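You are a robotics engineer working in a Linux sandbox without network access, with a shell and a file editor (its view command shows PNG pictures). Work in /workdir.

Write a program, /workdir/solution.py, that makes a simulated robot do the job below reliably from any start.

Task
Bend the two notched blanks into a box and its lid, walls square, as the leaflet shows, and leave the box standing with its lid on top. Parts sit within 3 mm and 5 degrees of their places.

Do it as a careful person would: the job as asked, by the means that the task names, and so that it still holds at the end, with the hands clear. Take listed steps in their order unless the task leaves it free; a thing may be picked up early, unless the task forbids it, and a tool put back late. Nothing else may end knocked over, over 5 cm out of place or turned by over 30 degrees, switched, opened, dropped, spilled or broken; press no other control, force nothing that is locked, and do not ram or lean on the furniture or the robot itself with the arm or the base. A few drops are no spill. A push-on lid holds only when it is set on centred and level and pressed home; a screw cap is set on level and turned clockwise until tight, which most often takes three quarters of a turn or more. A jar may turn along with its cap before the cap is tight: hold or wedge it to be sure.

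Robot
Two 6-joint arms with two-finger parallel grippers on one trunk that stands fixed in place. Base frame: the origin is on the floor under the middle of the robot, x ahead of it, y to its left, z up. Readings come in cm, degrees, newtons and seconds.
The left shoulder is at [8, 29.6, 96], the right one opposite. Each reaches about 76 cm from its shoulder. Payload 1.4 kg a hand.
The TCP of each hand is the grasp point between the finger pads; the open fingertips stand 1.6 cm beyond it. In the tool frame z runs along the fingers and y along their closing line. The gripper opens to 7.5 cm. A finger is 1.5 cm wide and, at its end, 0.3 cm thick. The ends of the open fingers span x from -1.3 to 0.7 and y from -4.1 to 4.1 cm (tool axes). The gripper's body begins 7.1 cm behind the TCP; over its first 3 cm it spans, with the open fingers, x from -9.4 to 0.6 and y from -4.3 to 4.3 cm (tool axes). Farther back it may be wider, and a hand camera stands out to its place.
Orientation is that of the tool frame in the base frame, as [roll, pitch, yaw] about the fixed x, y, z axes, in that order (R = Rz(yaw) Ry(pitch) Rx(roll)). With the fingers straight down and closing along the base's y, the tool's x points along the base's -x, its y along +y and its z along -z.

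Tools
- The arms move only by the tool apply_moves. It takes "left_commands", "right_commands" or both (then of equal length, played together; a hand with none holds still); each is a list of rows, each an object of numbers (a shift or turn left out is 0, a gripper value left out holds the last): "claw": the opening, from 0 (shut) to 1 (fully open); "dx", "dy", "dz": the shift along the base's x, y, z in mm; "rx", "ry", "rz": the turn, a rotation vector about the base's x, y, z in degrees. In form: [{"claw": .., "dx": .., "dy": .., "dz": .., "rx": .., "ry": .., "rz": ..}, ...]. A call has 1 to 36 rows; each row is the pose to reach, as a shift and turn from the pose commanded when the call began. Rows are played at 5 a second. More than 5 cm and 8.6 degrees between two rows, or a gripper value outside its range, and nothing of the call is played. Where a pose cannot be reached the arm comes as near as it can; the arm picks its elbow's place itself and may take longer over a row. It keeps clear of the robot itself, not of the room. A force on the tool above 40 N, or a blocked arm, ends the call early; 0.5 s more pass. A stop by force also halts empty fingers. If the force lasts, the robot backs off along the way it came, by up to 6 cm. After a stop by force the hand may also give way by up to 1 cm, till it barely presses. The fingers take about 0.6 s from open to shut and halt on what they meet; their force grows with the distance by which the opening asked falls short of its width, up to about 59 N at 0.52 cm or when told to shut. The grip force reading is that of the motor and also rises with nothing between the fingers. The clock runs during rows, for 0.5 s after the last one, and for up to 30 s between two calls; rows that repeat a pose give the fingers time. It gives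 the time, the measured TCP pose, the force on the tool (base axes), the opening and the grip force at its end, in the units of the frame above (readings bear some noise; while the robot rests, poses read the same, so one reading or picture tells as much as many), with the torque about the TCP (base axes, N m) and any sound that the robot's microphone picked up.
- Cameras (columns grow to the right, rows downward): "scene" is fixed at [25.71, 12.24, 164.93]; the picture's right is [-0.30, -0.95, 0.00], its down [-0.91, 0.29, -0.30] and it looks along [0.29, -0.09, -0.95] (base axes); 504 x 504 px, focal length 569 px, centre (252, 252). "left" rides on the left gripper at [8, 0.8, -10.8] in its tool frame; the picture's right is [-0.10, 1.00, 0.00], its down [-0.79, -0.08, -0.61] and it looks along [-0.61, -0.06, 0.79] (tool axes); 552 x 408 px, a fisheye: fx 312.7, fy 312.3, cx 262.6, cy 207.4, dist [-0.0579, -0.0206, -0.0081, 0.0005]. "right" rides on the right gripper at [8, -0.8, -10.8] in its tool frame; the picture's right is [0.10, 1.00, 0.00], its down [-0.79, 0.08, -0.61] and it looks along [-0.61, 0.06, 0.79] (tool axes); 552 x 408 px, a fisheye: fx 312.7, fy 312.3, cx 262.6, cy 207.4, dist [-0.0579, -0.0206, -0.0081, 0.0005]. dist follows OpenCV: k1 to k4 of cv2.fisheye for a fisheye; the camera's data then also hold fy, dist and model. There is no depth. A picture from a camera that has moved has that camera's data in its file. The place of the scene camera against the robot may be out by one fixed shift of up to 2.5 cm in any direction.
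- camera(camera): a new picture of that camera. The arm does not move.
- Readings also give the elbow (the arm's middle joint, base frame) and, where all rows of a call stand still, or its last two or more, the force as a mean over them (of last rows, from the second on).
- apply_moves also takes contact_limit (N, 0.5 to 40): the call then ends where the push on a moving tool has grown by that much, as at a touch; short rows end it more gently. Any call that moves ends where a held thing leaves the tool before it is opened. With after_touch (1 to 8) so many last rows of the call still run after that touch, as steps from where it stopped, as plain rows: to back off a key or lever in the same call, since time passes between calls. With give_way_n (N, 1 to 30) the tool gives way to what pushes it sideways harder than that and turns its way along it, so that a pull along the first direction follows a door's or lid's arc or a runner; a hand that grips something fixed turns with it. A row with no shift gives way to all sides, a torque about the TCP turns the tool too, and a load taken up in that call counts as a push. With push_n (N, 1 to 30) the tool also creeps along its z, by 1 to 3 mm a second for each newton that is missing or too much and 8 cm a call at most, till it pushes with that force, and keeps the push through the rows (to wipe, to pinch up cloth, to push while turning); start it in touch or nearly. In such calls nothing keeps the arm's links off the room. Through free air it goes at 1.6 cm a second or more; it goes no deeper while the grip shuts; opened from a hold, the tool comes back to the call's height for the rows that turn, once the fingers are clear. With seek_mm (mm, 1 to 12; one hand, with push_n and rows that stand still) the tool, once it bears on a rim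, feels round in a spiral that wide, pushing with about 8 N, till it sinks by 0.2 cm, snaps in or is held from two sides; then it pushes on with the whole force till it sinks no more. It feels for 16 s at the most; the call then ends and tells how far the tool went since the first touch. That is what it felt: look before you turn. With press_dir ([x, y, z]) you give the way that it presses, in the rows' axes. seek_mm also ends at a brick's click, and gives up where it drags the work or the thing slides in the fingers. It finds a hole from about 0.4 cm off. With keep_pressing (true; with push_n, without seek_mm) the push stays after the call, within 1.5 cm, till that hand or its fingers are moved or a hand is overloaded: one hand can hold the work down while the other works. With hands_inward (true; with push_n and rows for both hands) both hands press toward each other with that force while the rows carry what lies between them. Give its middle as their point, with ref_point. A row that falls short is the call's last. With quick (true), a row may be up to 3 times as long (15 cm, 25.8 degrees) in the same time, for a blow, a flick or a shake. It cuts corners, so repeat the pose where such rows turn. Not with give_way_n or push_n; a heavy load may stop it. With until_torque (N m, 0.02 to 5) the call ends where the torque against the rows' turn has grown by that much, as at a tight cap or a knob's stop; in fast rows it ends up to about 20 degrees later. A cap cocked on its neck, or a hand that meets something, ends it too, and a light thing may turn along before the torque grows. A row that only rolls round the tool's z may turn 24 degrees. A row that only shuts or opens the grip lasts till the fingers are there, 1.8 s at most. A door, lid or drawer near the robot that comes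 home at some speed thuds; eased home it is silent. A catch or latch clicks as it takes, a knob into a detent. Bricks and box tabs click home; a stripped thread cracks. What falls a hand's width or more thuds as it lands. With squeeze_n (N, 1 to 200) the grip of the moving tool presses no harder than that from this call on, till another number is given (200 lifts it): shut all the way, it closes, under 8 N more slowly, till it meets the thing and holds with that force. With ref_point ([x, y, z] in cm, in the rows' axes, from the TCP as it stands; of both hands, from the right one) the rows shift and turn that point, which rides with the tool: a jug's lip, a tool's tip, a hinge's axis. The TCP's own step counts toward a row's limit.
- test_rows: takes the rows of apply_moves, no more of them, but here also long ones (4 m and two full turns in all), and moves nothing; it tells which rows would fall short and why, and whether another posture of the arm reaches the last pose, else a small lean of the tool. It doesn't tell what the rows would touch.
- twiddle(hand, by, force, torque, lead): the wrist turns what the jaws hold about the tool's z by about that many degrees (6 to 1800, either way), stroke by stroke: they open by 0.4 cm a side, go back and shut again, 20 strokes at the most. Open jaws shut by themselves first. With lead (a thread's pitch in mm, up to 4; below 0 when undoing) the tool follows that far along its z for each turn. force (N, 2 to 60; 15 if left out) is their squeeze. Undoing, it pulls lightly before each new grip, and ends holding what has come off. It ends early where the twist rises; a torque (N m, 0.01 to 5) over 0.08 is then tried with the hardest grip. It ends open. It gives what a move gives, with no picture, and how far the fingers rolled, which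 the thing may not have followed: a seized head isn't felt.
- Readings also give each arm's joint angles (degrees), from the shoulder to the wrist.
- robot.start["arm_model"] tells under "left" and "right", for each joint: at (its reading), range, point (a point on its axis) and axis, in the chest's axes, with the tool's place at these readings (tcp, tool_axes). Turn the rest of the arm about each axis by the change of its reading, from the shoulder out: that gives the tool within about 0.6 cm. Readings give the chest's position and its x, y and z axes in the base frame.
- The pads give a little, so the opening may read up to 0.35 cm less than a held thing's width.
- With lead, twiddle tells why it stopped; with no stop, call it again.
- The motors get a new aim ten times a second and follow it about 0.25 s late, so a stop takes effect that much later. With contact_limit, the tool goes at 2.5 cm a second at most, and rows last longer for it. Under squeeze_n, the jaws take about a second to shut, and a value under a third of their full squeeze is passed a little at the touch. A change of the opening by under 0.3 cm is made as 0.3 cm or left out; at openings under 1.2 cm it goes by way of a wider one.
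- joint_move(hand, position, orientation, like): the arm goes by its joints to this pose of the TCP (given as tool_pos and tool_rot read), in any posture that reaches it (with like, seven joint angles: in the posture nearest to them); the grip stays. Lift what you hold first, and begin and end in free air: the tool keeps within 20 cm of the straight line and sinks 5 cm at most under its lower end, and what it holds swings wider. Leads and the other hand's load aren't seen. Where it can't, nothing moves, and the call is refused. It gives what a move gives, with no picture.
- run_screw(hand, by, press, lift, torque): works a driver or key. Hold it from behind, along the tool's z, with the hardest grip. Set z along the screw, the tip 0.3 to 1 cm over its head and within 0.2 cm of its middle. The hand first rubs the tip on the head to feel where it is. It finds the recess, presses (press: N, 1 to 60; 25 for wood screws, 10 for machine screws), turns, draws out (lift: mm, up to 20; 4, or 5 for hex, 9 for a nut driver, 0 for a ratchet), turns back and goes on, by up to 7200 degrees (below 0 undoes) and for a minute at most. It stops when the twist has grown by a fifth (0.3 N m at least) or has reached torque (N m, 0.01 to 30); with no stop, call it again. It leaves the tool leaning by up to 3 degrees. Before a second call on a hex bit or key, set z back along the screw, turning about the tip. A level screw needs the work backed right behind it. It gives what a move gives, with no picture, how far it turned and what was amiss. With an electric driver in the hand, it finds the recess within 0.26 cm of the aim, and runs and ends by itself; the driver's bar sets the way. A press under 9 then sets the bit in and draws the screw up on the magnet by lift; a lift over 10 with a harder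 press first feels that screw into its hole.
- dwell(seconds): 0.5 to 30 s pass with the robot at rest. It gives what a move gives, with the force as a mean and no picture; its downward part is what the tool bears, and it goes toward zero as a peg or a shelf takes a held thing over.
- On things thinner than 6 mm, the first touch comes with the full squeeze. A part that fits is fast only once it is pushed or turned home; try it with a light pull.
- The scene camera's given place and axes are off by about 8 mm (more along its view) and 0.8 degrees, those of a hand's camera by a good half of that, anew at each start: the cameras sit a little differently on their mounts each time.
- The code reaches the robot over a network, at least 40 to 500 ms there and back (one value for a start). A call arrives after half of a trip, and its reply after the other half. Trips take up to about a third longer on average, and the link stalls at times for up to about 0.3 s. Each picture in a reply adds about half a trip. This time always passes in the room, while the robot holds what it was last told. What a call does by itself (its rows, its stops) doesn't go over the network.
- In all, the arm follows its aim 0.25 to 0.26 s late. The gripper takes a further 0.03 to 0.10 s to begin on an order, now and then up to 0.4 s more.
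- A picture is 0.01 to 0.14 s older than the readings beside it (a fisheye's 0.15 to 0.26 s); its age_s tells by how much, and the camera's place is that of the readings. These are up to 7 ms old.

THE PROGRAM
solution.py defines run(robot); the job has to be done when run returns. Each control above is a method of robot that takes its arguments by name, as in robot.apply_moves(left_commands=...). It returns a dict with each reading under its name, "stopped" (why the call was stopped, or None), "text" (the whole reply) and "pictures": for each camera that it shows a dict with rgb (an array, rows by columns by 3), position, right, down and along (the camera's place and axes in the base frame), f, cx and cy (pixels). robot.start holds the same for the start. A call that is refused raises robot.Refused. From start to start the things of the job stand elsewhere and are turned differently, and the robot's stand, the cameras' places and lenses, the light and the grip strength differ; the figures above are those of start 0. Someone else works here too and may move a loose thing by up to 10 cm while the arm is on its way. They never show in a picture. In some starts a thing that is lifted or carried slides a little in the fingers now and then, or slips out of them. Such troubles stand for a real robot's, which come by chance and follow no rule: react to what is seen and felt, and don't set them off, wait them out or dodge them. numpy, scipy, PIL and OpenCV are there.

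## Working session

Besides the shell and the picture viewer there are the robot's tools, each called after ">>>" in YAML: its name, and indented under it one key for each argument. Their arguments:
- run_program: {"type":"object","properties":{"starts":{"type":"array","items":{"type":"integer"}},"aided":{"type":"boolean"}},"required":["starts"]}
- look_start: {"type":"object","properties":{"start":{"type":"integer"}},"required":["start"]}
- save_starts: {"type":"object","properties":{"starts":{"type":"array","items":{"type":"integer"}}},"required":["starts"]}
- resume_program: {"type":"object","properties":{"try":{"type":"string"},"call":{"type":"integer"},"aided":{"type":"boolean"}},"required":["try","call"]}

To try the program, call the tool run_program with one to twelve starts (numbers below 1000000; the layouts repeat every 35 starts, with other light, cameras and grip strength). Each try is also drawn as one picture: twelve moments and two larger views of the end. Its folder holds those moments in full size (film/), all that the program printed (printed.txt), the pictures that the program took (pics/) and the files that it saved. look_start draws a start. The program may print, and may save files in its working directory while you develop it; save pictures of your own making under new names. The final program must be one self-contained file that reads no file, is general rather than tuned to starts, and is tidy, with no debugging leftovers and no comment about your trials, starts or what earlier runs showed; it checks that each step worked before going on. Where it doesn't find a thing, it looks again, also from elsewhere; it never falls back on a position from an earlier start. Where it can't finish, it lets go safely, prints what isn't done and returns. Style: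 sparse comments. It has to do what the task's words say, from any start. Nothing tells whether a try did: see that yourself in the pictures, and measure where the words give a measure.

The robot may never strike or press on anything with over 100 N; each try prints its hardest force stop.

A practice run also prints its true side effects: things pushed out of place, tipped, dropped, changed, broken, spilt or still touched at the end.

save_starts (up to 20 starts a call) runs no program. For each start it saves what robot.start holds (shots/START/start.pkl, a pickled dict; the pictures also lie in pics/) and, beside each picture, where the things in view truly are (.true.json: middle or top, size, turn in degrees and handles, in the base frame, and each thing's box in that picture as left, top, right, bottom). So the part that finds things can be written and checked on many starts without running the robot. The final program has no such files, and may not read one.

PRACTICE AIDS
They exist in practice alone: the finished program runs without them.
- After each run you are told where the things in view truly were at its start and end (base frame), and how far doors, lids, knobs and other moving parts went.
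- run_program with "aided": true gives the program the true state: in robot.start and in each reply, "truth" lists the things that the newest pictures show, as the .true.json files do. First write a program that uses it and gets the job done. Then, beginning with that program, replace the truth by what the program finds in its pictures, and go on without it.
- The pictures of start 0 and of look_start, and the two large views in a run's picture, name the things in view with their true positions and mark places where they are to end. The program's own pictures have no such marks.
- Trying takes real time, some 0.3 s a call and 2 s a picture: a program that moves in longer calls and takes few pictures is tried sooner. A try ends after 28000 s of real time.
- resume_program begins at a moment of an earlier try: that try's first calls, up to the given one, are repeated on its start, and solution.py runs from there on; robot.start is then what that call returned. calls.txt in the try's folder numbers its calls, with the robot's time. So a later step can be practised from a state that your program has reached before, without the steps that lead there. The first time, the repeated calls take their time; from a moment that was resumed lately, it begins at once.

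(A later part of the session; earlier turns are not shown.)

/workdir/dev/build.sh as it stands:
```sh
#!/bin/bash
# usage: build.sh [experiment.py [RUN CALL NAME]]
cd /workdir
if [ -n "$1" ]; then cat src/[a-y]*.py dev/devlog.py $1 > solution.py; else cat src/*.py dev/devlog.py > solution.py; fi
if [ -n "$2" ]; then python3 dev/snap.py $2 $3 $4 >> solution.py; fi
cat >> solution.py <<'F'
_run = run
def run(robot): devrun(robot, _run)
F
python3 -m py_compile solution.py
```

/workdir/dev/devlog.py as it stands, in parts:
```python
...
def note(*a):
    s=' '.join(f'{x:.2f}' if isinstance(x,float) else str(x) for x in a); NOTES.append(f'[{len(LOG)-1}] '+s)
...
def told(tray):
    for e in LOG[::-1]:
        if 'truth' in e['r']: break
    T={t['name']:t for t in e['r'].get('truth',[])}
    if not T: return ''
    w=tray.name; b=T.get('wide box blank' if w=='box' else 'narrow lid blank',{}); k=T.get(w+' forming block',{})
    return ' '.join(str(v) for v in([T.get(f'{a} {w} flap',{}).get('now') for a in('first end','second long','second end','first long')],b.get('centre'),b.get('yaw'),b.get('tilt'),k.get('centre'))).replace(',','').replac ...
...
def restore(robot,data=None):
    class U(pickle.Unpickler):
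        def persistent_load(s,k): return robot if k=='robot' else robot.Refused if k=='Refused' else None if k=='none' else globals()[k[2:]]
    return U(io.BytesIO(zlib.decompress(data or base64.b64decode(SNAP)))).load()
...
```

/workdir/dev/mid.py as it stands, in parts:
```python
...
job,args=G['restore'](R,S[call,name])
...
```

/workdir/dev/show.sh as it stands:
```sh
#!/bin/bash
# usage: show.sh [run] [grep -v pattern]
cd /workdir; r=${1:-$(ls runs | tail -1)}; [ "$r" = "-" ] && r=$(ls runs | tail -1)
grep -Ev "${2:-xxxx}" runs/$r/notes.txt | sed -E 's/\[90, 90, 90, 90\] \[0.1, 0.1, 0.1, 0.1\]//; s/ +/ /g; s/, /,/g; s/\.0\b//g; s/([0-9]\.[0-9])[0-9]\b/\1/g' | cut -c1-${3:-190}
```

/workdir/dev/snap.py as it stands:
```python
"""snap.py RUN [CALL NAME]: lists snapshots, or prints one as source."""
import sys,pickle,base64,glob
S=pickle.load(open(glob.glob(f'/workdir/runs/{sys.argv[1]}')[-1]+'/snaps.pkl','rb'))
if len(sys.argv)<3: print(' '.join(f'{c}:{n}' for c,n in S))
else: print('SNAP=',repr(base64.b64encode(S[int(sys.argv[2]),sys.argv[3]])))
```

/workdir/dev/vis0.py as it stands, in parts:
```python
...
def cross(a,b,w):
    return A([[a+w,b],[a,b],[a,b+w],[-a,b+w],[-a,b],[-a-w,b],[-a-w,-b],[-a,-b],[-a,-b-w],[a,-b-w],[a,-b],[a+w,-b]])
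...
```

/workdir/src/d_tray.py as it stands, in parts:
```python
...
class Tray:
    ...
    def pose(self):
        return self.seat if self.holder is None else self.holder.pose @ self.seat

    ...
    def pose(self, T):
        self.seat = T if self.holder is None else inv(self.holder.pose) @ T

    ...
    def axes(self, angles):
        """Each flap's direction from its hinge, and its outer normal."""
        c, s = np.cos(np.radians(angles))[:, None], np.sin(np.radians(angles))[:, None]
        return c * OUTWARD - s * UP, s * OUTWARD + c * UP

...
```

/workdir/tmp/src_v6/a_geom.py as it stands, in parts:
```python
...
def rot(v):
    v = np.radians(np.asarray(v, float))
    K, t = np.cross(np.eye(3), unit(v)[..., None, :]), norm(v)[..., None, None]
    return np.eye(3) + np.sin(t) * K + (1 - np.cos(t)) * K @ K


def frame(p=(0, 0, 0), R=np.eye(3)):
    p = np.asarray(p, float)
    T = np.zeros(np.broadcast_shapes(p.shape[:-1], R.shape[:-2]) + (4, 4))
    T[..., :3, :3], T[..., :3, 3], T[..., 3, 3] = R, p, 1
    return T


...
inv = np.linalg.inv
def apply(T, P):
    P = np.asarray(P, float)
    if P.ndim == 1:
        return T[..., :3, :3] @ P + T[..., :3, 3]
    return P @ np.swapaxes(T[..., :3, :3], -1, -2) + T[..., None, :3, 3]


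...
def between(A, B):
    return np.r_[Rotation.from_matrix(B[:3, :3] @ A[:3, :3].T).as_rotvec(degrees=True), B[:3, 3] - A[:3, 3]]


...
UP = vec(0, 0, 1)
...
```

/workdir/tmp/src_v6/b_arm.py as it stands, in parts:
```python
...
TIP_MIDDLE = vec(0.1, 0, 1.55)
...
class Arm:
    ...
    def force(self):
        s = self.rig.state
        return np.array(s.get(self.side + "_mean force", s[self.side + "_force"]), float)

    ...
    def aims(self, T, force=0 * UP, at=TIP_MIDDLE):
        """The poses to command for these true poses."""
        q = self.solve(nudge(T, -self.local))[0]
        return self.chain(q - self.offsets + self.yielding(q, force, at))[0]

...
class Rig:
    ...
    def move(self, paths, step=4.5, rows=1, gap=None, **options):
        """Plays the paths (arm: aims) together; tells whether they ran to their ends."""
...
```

```bash
cd /workdir && dev/show.sh 054_start17 "cheap" 140 | sed -n '/^\[11[0-9]\]/,$p' | grep -v "^ " | head -48
```

```text
[110] see l lid 98 255 chi 1 [0.2,0.2,-0,-0.1,0.1,-0] [65,90,56,89]
[111] see r lid 85 212 chi 1 [-0.3,0.4,-0.1,-0.1,-0,-0] [66,90,56,89]
[111] l at 54.9 r 1.7 hold 0.6 [0.1 0.1] F [0. 0. 9.] | [66. 90. 56. 89.]
[111] r at 64.3 r 1.9 hold 0.4 [ 0.3 -0.1] F [-2. -1. 11.] | [67.2 89.4 56.9 89.3] [32.7 -11.9 79] -75 180 [32.7 -11.9 77.5]
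[113] see l lid 98 251 chi 1 [0.2,0.3,-0.1,-0.1,0.1,-0.1] [68,90,66,89]
[114] see r lid 93 233 chi 0 [-0.3,0.1,0.1,0,-0.1,-0.1] [69,90,66,89]
[114] l at 64.7 r 1.7 hold 0.8 [0.1 0.1] F [1. 1. 9.] | [69. 90. 66. 89.]
[114] r at 67.5 r 1.7 hold 0.6 [ 0.1 -0.2] F [-1. -1. 11.] | [70.2 89.4 66.6 89.3] [32.7 -11.9 79] -75 180 [32.7 -11.9 77.5]
[116] see l lid 100 247 chi 1 [0.3,0.3,-0.2,-0.1,0.1,-0.1] [78,90,73,89]
[117] see r lid 95 235 chi 1 [-0.2,-0.1,0.1,-0,-0,-0.1] [75,90,73,89]
[117] l at 72.1 r 1.6 hold 0.9 [0. 0.1] F [ 2. 1. 11.] | [75. 90. 73. 89.]
[117] r at 73.9 r 1.5 hold 0.8 [-0.1 -0.1] F [-0. -0. 11.] | [76.3 89.4 74.2 89.3] [32.7 -11.9 79] -75 180 [32.7 -11.9 77.5]
[119] see l lid 95 229 chi 3 [0.8,0.3,-0.7,0,-0,-0.1] [85,90,90,89]
[120] see r lid 96 229 chi 2 [0.7,0.6,0.5,-0,-0,0.1] [85,90,90,89]
[120] l at 86.5 r 1.5 hold 1.3 [-0.1 -0.1] F [-1. -1. 14.] | [85. 90. 90. 89.]
[120] r at 84.7 r 1.5 hold 0.8 [-0.1 -0. ] F [-2. -1. 11.] | [86 89.4 92.4 89.3] [32.7 -11.9 79.2] -75 179 [32.7 -11.9 77.5]
[121] home [16,16] [5.5,6.3] [88.4 89.4 92.5 89.3] [32.7 -11.9 79.1] -75 179 [32.7 -11.9 77.5]
[122] home [16,16] [3.7,6.1] [89.1 89.4 92.6 89.3] [32.7 -11.9 79.1] -75 179 [32.7 -11.9 77.5]
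[123] home [16,16] [-3.5,0.8] [89.9 89.4 92.6 89.3] [32.7 -11.9 79.1] -75 180 [32.7 -11.9 77.5]
[124] home [16,16] [-5,0.4] [89.9 89.4 92.6 89.3] [32.7 -11.9 79.1] -75 180 [32.7 -11.9 77.5]
[125] see l lid 93 222 chi 1 [-0.2,0,0.5,-0.1,0,-0.1] [90,90,91,89]
[126] see r lid 94 202 chi 2 [-0.4,-0.4,0.8,-0.1,0.1,-0.2] [88,90,91,89]
[126] l at 90.0 r 1.5 hold 1.5 [-0.1 -0. ] F [-3. -2. 21.] | [88. 90. 91. 89.]
[126] r at 86.9 r 1.7 hold 0.6 [ 0.1 -0.2] F [-2. -0. 16.] | [89.9 89.4 92.6 89.3] [32.7 -11.9 79.1] -75 180 [32.7 -11.9 77.5]
[127] bent True [86.3 89.4 92 89.3] [32.4 -11.3 80.2] -75 171 [32.4 -11.1 77.5] [88. 90. 88. 89.] [0. 0.] [0. 0.1]
[133] see l box 91 295 chi 2 [0.2,0.2,0.4,0,0.2,-0.2] [90,90,88,90]
[133] see r box 100 236 chi 1 [-0.2,-0,-0,0.1,-0,0] [90,90,88,90]
[133] see r lid 64 126 chi 7 [-0.2,0.1,-4.3,0.2,0.6,0.2] [88,90,89,89]
[133] see l lid 100 50 chi 14 [-0.2,0.1,-2,0.7,-2.4,0.1] [88,90,88,89]
[137] see l box 98 240 chi 4 [-0.3,0.4,0.1,-0.1,-0.2,0] [90,90,88,90]
[137] see r box 97 262 chi 1 [0.1,0.1,-0.1,0,0.1,0.1] [90,90,88,90]
[137] see r lid 47 43 chi 2 [-0,-0,0.9,0.2,-0.2,-0.1] [88,90,88,89]
[137] see r lid 87 112 chi 1 [0.1,-0.1,-0,-0.3,-0.4,1] [88,90,88,89]
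[137] see l lid 46 91 chi 8 [0.2,-0.1,-0.5,-0.2,0,-0.1] [88,90,85,89]
[137] see l lid 91 172 chi 2 [-0.2,-0.1,-1.3,0.2,-1.3,1.6] [89,89,88,89]
[141] see l box 97 314 chi 2 [0.2,0.2,0.1,-0.1,0.1,-0.2] [90,90,88,90]
[141] see r box 98 266 chi 2 [-0.2,-0.2,-0.3,0.2,-0.1,-0] [90,90,88,90]
[141] see r lid 51 141 chi 5 [0.1,0.1,-0,0,-0.2,-0.2] [94,89,87,89]
[141] see r lid 82 224 chi 0 [0.1,0.1,0.1,0.1,-0.1,0.6] [90,89,87,89]
[141] see l lid 72 155 chi 13 [-0.4,0.1,-0.2,-0.2,-0.1,0.5] [91,89,86,89]
[141] plan lid [3.6 3.2 6.7] 2 [5.3,-2.7,91.7,0.4,1.8,0.8] N 12/11 m 30 0 [5.3,1.6,91.6,0.6,1.8,0.8] N 11/13 m 30
[146] see l lid 60 145 chi 28 [1,-0.1,-1.4,-0.3,-0.4,0.2] [91,90,84,89]
[147] see r lid 40 68 chi 17 [1.3,-0.4,0.1,0.2,-0.1,0.6] [91,89,85,89]
[150] see l lid 59 156 chi 6 [0.1,0.5,-1.1,-0.3,-0,0.2] [91,89,88,89]
[151] see r lid 67 133 chi 3 [0,-0,-1.4,-0.7,0.7,0] [91,89,85,89]
[154] see l lid 55 120 chi 13 [-0.9,-0.2,-0.5,0.2,0.2,0.4] [91,89,82,89]
[155] see r lid 47 90 chi 10 [0,-0.3,-0.4,-0.1,-0,-0.2] [90,89,85,89]
Traceback (most recent call last):
```

```bash
cd /workdir && cat dev/mid.py; tail -3 runs/054_start17/calls.txt | cut -c1-100; python3 dev/snap.py 054_start17; for r in runs/03[7]* runs/044* runs/050*; do echo -n "$(basename $r):$(grep -c 'bent False \[0.0' $r/notes.txt)/$(grep -c 'bent False' $r/notes.txt) "; done
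```

```text
"""mid.py RUN CALL NAME FUNC: replays from a snapshot with that run's own code, and adds a snapshot at the entry of FUNC."""
import sys
exec(open('/workdir/dev/tools.py').read())
run,call,name,func=sys.argv[1],int(sys.argv[2]),sys.argv[3],sys.argv[4]
d=f'/workdir/runs/{run}'; G={'__name__':'sol'}; exec(compile(open(d+'/solution.py').read(),'sol','exec'),G)
S=pickle.load(open(d+'/snaps.pkl','rb')); R=Replay(run); R.i=call; G['LOG'][:]=[dict(r={})]
job,args=G['restore'](R,S[call,name])
def stop(self,*a):
    S[R.i,func]=G['_dump']((self,a),R); print(R.i,func); raise Done
setattr(G['Job'],func,stop)
try: getattr(job,name)(*args)
except Done: pickle.dump(S,open(d+'/snaps.pkl','wb'))
364 581.2 s apply_moves
365 581.3 s camera
366 581.6 s camera
0:form 0:fold 9:stroke 42:squeeze 60:slew 76:fold 81:stroke 120:press_home 129:survey 141:fold
037_start3:2/2 037_start6:0/0 037_start8:0/0 037_start9:0/0 044_start10:0/0 044_start12:0/0 044_start17:1/2 044_start18:0/1 044_start4:0/1 044_start5:0/5 050_start12:5/8 050_start17:3/8 050_start5:1/2 
```

```bash
cd /workdir && python3 dev/mid.py 054_start17 120 press_home let_up 2>&1 | tail -1; python3 dev/mid.py 054_start17 81 stroke let_up 2>&1 | tail -1
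cat > dev/x8.py <<'EOF'
def run(robot):
    job,(pushes,angles,slipped)=restore(robot); tray=list(pushes.values())[0].tray; rig=job.rig; a=job.left; p=pushes[a]; b=job.right
    P=a.pose; Q=b.pose
    way,along,off=p.axes(90)@tray.pose[:3,:3].T
    note('n',P[:3,:3].T@off,'tip',p.tip, 'along',P[:3,:3].T@along)
    def go(name,T,**k):
        rig.move({a:[a.aims(T)]},rows=4,**k); note(name,a.force.round(),between(P,a.pose).round(1),told(tray)[:60])
    def about(v): return frame(apply(P,p.tip))@frame(R=rot(v))@frame(-apply(P,p.tip))@P
    rig.move({a:[a.aims(P)],b:[b.aims(Q)]},rows=4)
    rig.move({b:[b.aims(frame(-0.5*off)@Q)]},rows=4)
    def test(): go('  pull',frame(0.8*off)@P); go('  back',frame(-0.2*off)@P)
    test()
    up=np.cross(off,UP)
    go('upright',about(20*up)); go('  pull',frame(0.8*off)@about(20*up)); go('back',P); test()
    go('flat',about(-20*up)); go('  pull',frame(0.8*off)@about(-20*up)); go('back',P); test()
    for s in (1,-1):
        go('twist',about(30*s*UP)); go('  pull',frame(0.8*off)@about(30*s*UP)); go('back',P); test()
    print('\n'.join(NOTES))
EOF
dev/build.sh dev/x8.py 054_start17 126 let_up
```

```text
126 let_up
```

>>> resume_program:
  try: "054_start17"
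  call: 337
  aided: true

```text
start 17: the program ran to its end; ended at 559 s after 24 calls; force stops 0; side effects: tin lid end b is still touched; picture: runs/055_start17/film.png
truly, at the start (base frame, cm): 
truly, at the end (base frame, cm): wide box blank middle [35.4, 8.0, 80.4], turned -28.0 degrees; narrow lid blank middle [32.7, -12.0, 79.0], turned -75.0 degrees; second end lid flap middle [30.8, -5.0, 78.0], turned to 86.8 degrees (shut 0.0, open 90.0); first end lid flap middle [34.6, -19.0, 77.9], turned to 89.2 degrees (shut 0.0, open 90.0); lid forming block middle [32.7, -11.9, 77.5], turned -75.0 degrees; first long lid flap middle [29.8, -12.8, 77.9], turned to 89.3 degrees (shut 0.0, open 90.0); second long lid flap middle [35.5, -11.2, 77.9], turned to 89.4 degrees (shut 0.0, open 90.0); first long box flap middle [34.1, 5.7, 78.6], turned to 90.8 degrees (shut 0.0, open 90.0); small tapping hammer middle [38.6, -27.6, 76.9], turned -170.0 degrees; box forming block middle [35.4, 8.1, 78.2], turned -28.0 degrees; first end box flap middle [41.5, 4.7, 78.6], turned to 91.2 degrees (shut 0.0, open 90.0); second end box flap middle [29.3, 11.4, 78.6], turned to 89.9 degrees (shut 0.0, open 90.0); second long box flap middle [36.7, 10.4, 78.6], turned to 90.8 degrees (shut 0.0, open 90.0); timber baulk middle [63.2, -7.6, 80.5], turned 93.0 degrees; lid middle [58.7, -39.5, 91.2], turned 97.0 degrees; square steel offcut middle [37.9, -54.0, 76.3], turned 160.0 degrees
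truly, parts that move: first long box flap turns from 0 (shut) to 90 (open) degrees: 90.9 at the start, 90.8 to 90.9 on the way, 90.8 at the end; second long box flap turns from 0 (shut) to 90 (open) degrees: 90.8 at the start, 90.8 to 90.8 on the way, 90.8 at the end; second end box flap turns from 0 (shut) to 90 (open) degrees: 90.1 at the start, 89.9 to 90.1 on the way, 89.9 at the end; second long lid flap turns from 0 (shut) to 90 (open) degrees: 0 at the start, 0 to 89.4 on the way, 89.4 at the end; second end lid flap turns from 0 (shut) to 90 (open) degrees: 0 at the start, 0 to 92.6 on the way, 86.8 at the end; first long lid flap turns from 0 (shut) to 90 (open) degrees: 0 at the start, 0 to 89.3 on the way, 89.3 at the end; first end lid flap turns from 0 (shut) to 90 (open) degrees: 0 at the start, 0 to 89.9 on the way, 89.2 at the end; first end box flap turns from 0 (shut) to 90 (open) degrees: 91.2 at the start, 91.2 to 91.2 on the way, 91.2 at the end
[0] n [-0.27  0.84 -0.47] tip [ 0.61 -0.03  1.56] along [-0.96 -0.19  0.21]
[3]   pull [ 3. -6. -0.] [-2.8 -2.1  0.6  0.7 -0.4  0.7] [89.3 89.4 92.4 89.3] [32.7 -11.9 79.3] -75.0 178 [32.7 -11.
[4]   back [-1.  2.  2.] [-1.  -0.9  0.3  0.4 -0.5  0.4] [89.2 89.4 92.3 89.3] [32.7 -11.9 79.1] -75.0 179 [32.7 -11.
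[5] upright [-0.  2.  1.] [18.1  4.1  0.4  0.6 -0.9  0.6] [89.2 89.4 87.0 89.3] [32.7 -12.0 79.1] -75.0 180 [32.7 -11.
[6]   pull [ 2. -2.  3.] [17.   3.6  0.7  0.7 -0.8  0.5] [89.2 89.4 86.8 89.3] [32.7 -12.0 79.0] -75.0 180 [32.7 -11.
[7] back [ 2. -1.  2.] [-0.8 -0.9  0.7  0.4 -0.4  0.3] [89.2 89.4 86.8 89.3] [32.7 -12.0 79.0] -75.0 180 [32.7 -11.
[8]   pull [ 2. -5. -0.] [-2.5 -1.4  0.8  0.7 -0.2  0.6] [89.2 89.4 86.8 89.3] [32.7 -11.9 79.2] -75.0 179 [32.7 -11.
[9]   back [-1.  2.  1.] [-0.9 -0.6  0.4  0.4 -0.3  0.3] [89.2 89.4 86.7 89.3] [32.7 -11.9 79.1] -75.0 180 [32.7 -11.
[10] flat [-14.   8.  25.] [-20.4  -6.9  -0.9   0.2   0.1   0.5] [89.2 89.4 86.8 89.3] [32.7 -12.0 79.4] -75.0 177 [32.7 -11.
[11]   pull [-2. -3.  6.] [-22.3  -7.5  -2.    0.1   0.1   0.9] 
[12] back [-1.  1.  0.] [-0.3 -0.  -0.1 -0.  -0.2  0.2] 
[13]   pull [ 1. -1. -1.] [ 0.4  0.5  0.2 -0.4  0.7 -0.3] 
[14]   back [-1.  2.  1.] [-0.3 -0.3 -0.3  0.  -0.3  0.1] 
[15] twist [ 1. -1. -1.] [-0.3  0.1 29.6 -0.5 -0.2 -0.2] 
[16]   pull [ 0. -2. -1.] [ 0.3  0.3 30.  -0.8  0.7 -0.3] 
[17] back [-2.  1.  1.] [-0.2 -0.3  0.3  0.1 -0.1  0.1] 
[18]   pull [ 0. -1. -1.] [ 0.5  0.3  0.3 -0.4  0.8 -0.3] 
[19]   back [-1.  2.  1.] [-0.2 -0.4 -0.2  0.1 -0.3 -0.1] 
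[20] twist [-2.  2.  1.] [  0.2  -0.3 -29.6   0.5  -0.1   0. ] 
[21]   pull [ 1. -1. -1.] [  0.5   0.3 -29.6   0.2   0.6  -0.1] 
[22] back [ 1. -1. -1.] [ 0.1  0.2 -0.3 -0.2  0.1 -0.2] 
[23]   pull [ 1. -2. -1.] [ 0.2  0.4  0.3 -0.3  0.8 -0.3] 
[24]   back [-1.  2.  1.] [-0.4 -0.3 -0.3 -0.  -0.4  0.3] [89.2 89.4 86.8 89.3] [32.7 -12.0 79.0] -75.0 180 [32.7 -11.
```

```bash
cd /workdir && cat > dev/x8.py <<'EOF'
def run(robot):
    job,(pushes,angles,slipped)=restore(robot); tray=list(pushes.values())[0].tray; rig=job.rig; a=job.left; p=pushes[a]; b=job.right
    rig.move({k:[k.aims(k.pose)] for k in pushes},rows=4)
    P=a.pose; Q=b.pose
    way,along,off=p.axes(90)@tray.pose[:3,:3].T
    def lag(a,off): return float((apply(a.aim,TIP_MIDDLE)-apply(a.reading,TIP_MIDDLE))@off)
    def go(name,T,**k):
        rig.move({a:[a.aims(T)]},rows=4,**k); note(name,a.force.round(),'lag',lag(a,off),(p.axes(90)@apply(inv(tray.pose)@a.pose,p.tip)).round(1),told(tray)[:70])
    rig.move({b:[b.aims(frame(-1.2*off)@Q)]},rows=4); note('free lag',lag(b,-off))
    go('  pull',frame(1.2*off)@P); go('  back',P)
    s=np.sign(along@P[:3,0])
    for d in (1.5,3,4.5):
        go('side',frame(s*d*along+0.1*off)@P)
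    go('  pull',frame(s*d*along+1.2*off)@P)
    go('  up',frame(s*d*along+2*off+2*UP)@P)
    print('\n'.join(NOTES))
EOF
dev/build.sh dev/x8.py 054_start17 126 let_up
```

```text
(no output)
```

>>> resume_program:
  try: "054_start17"
  call: 337
  aided: true

```text
start 17: the program ran to its end; ended at 531 s after 9 calls; force stops 0; side effects: tin lid end b is still touched; picture: runs/056_start17/film.png
truly, at the start (base frame, cm): 
truly, at the end (base frame, cm): wide box blank middle [35.4, 8.1, 80.5], turned -28.0 degrees; narrow lid blank middle [30.8, -12.1, 80.8], turned -63.0 degrees; second end lid flap middle [27.4, -5.7, 81.3], turned to 92.2 degrees (shut 0.0, open 90.0); first end lid flap middle [33.9, -18.2, 78.0], turned to 86.8 degrees (shut 0.0, open 90.0); second long lid flap middle [33.3, -10.6, 79.6], turned to 89.3 degrees (shut 0.0, open 90.0); lid forming block middle [30.6, -11.7, 77.5], turned -63.0 degrees; first long lid flap middle [28.1, -13.3, 79.8], turned to 89.3 degrees (shut 0.0, open 90.0); small tapping hammer middle [38.6, -27.6, 76.9], turned -170.0 degrees; first long box flap middle [34.1, 5.7, 78.7], turned to 90.9 degrees (shut 0.0, open 90.0); box forming block middle [35.4, 8.1, 78.2], turned -28.0 degrees; second end box flap middle [29.3, 11.4, 78.7], turned to 90.1 degrees (shut 0.0, open 90.0); first end box flap middle [41.5, 4.7, 78.7], turned to 91.2 degrees (shut 0.0, open 90.0); second long box flap middle [36.7, 10.4, 78.6], turned to 90.8 degrees (shut 0.0, open 90.0); timber baulk middle [63.2, -7.6, 80.5], turned 93.0 degrees; lid middle [58.7, -39.5, 91.2], turned 97.0 degrees; square steel offcut middle [37.9, -54.0, 76.3], turned 160.0 degrees
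truly, parts that move: second end lid flap turns from 0 (shut) to 90 (open) degrees: 92.6 at the start, 92.2 to 92.6 on the way, 92.2 at the end; first end lid flap turns from 0 (shut) to 90 (open) degrees: 89.9 at the start, 86.8 to 89.9 on the way, 86.8 at the end; second long lid flap turns from 0 (shut) to 90 (open) degrees: 89.4 at the start, 89.3 to 89.4 on the way, 89.3 at the end; first long lid flap turns from 0 (shut) to 90 (open) degrees: 89.3 at the start, 89.3 to 89.3 on the way, 89.3 at the end; first long box flap turns from 0 (shut) to 90 (open) degrees: 90.9 at the start, 90.9 to 90.9 on the way, 90.9 at the end; first end box flap turns from 0 (shut) to 90 (open) degrees: 91.2 at the start, 91.2 to 91.2 on the way, 91.2 at the end; second end box flap turns from 0 (shut) to 90 (open) degrees: 90.1 at the start, 90.1 to 90.1 on the way, 90.1 at the end; second long box flap turns from 0 (shut) to 90 (open) degrees: 90.8 at the start, 90.8 to 90.8 on the way, 90.8 at the end
[2] free lag 0.04
[3]   pull [ 2. -5. -3.] lag 0.97 [0.5 0.5 6.7] [88.4 89.4 92.4 89.3] [32.7 -12.0 79.5] -75.0 177 [32.7 -11.9 77.5]
[4]   back [-1.  3.  1.] lag -0.07 [1.  0.3 6.7] [88.4 89.4 92.4 89.3] [32.7 -11.9 79.2] -75.0 179 [32.7 -11.9 77.5]
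[5] side [ 5.  0. -2.] lag 0.03 [1.1 0.1 6.7] [88.4 89.4 92.4 89.3] [32.5 -11.9 79.2] -74.0 179 [32.6 -12.0 77.5]
[6] side [ 5.  1. -0.] lag 0.08 [ 1.1 -1.   6.7] [88.4 89.4 92.3 89.3] [32.0 -12.1 79.2] -70.0 179 [32.0 -12.1 77.5]
[7] side [ 5. -0. -1.] lag 0.20 [ 1.  -2.9  6.5] [88.4 89.4 92.3 89.3] [31.1 -12.4 79.2] -63.0 179 [31.1 -12.5 77.5]
[8]   pull [ 4. -4. -2.] lag 1.26 [ 0.3 -2.8  6.4] [88.4 89.3 92.3 89.3] [31.1 -12.5 79.6] -63.0 176 [31.1 -12.5 77.5]
[9]   up [ 4. -5. -2.] lag 1.45 [-2.1 -2.9  7. ] [86.8 89.3 92.2 89.3] [30.8 -12.1 80.8] -63.0 167 [30.6 -11.7 77.5]
```

```bash
cd /workdir; wc -l src/*.py; cat dev/build.sh; ls runs 2>/dev/null | tail -5; ls
```

```text
    92 src/a_geom.py
   186 src/b_arm.py
   140 src/c_vision.py
   283 src/d_tray.py
   325 src/e_world.py
   322 src/f_plan.py
   650 src/g_job.py
  1998 total
#!/bin/bash
# usage: build.sh [experiment.py [RUN CALL NAME]]
cd /workdir
if [ -n "$1" ]; then cat src/[a-y]*.py dev/devlog.py $1 > solution.py; else cat src/*.py dev/devlog.py > solution.py; fi
if [ -n "$2" ]; then python3 dev/snap.py $2 $3 $4 >> solution.py; fi
cat >> solution.py <<'F'
_run = run
def run(robot): devrun(robot, _run)
F
python3 -m py_compile solution.py
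052_start12
053_start12
054_start17
055_start17
056_start17
__pycache__
bare.png
dev
pics
runs
shots
solution.py
src
start0
tmp
```

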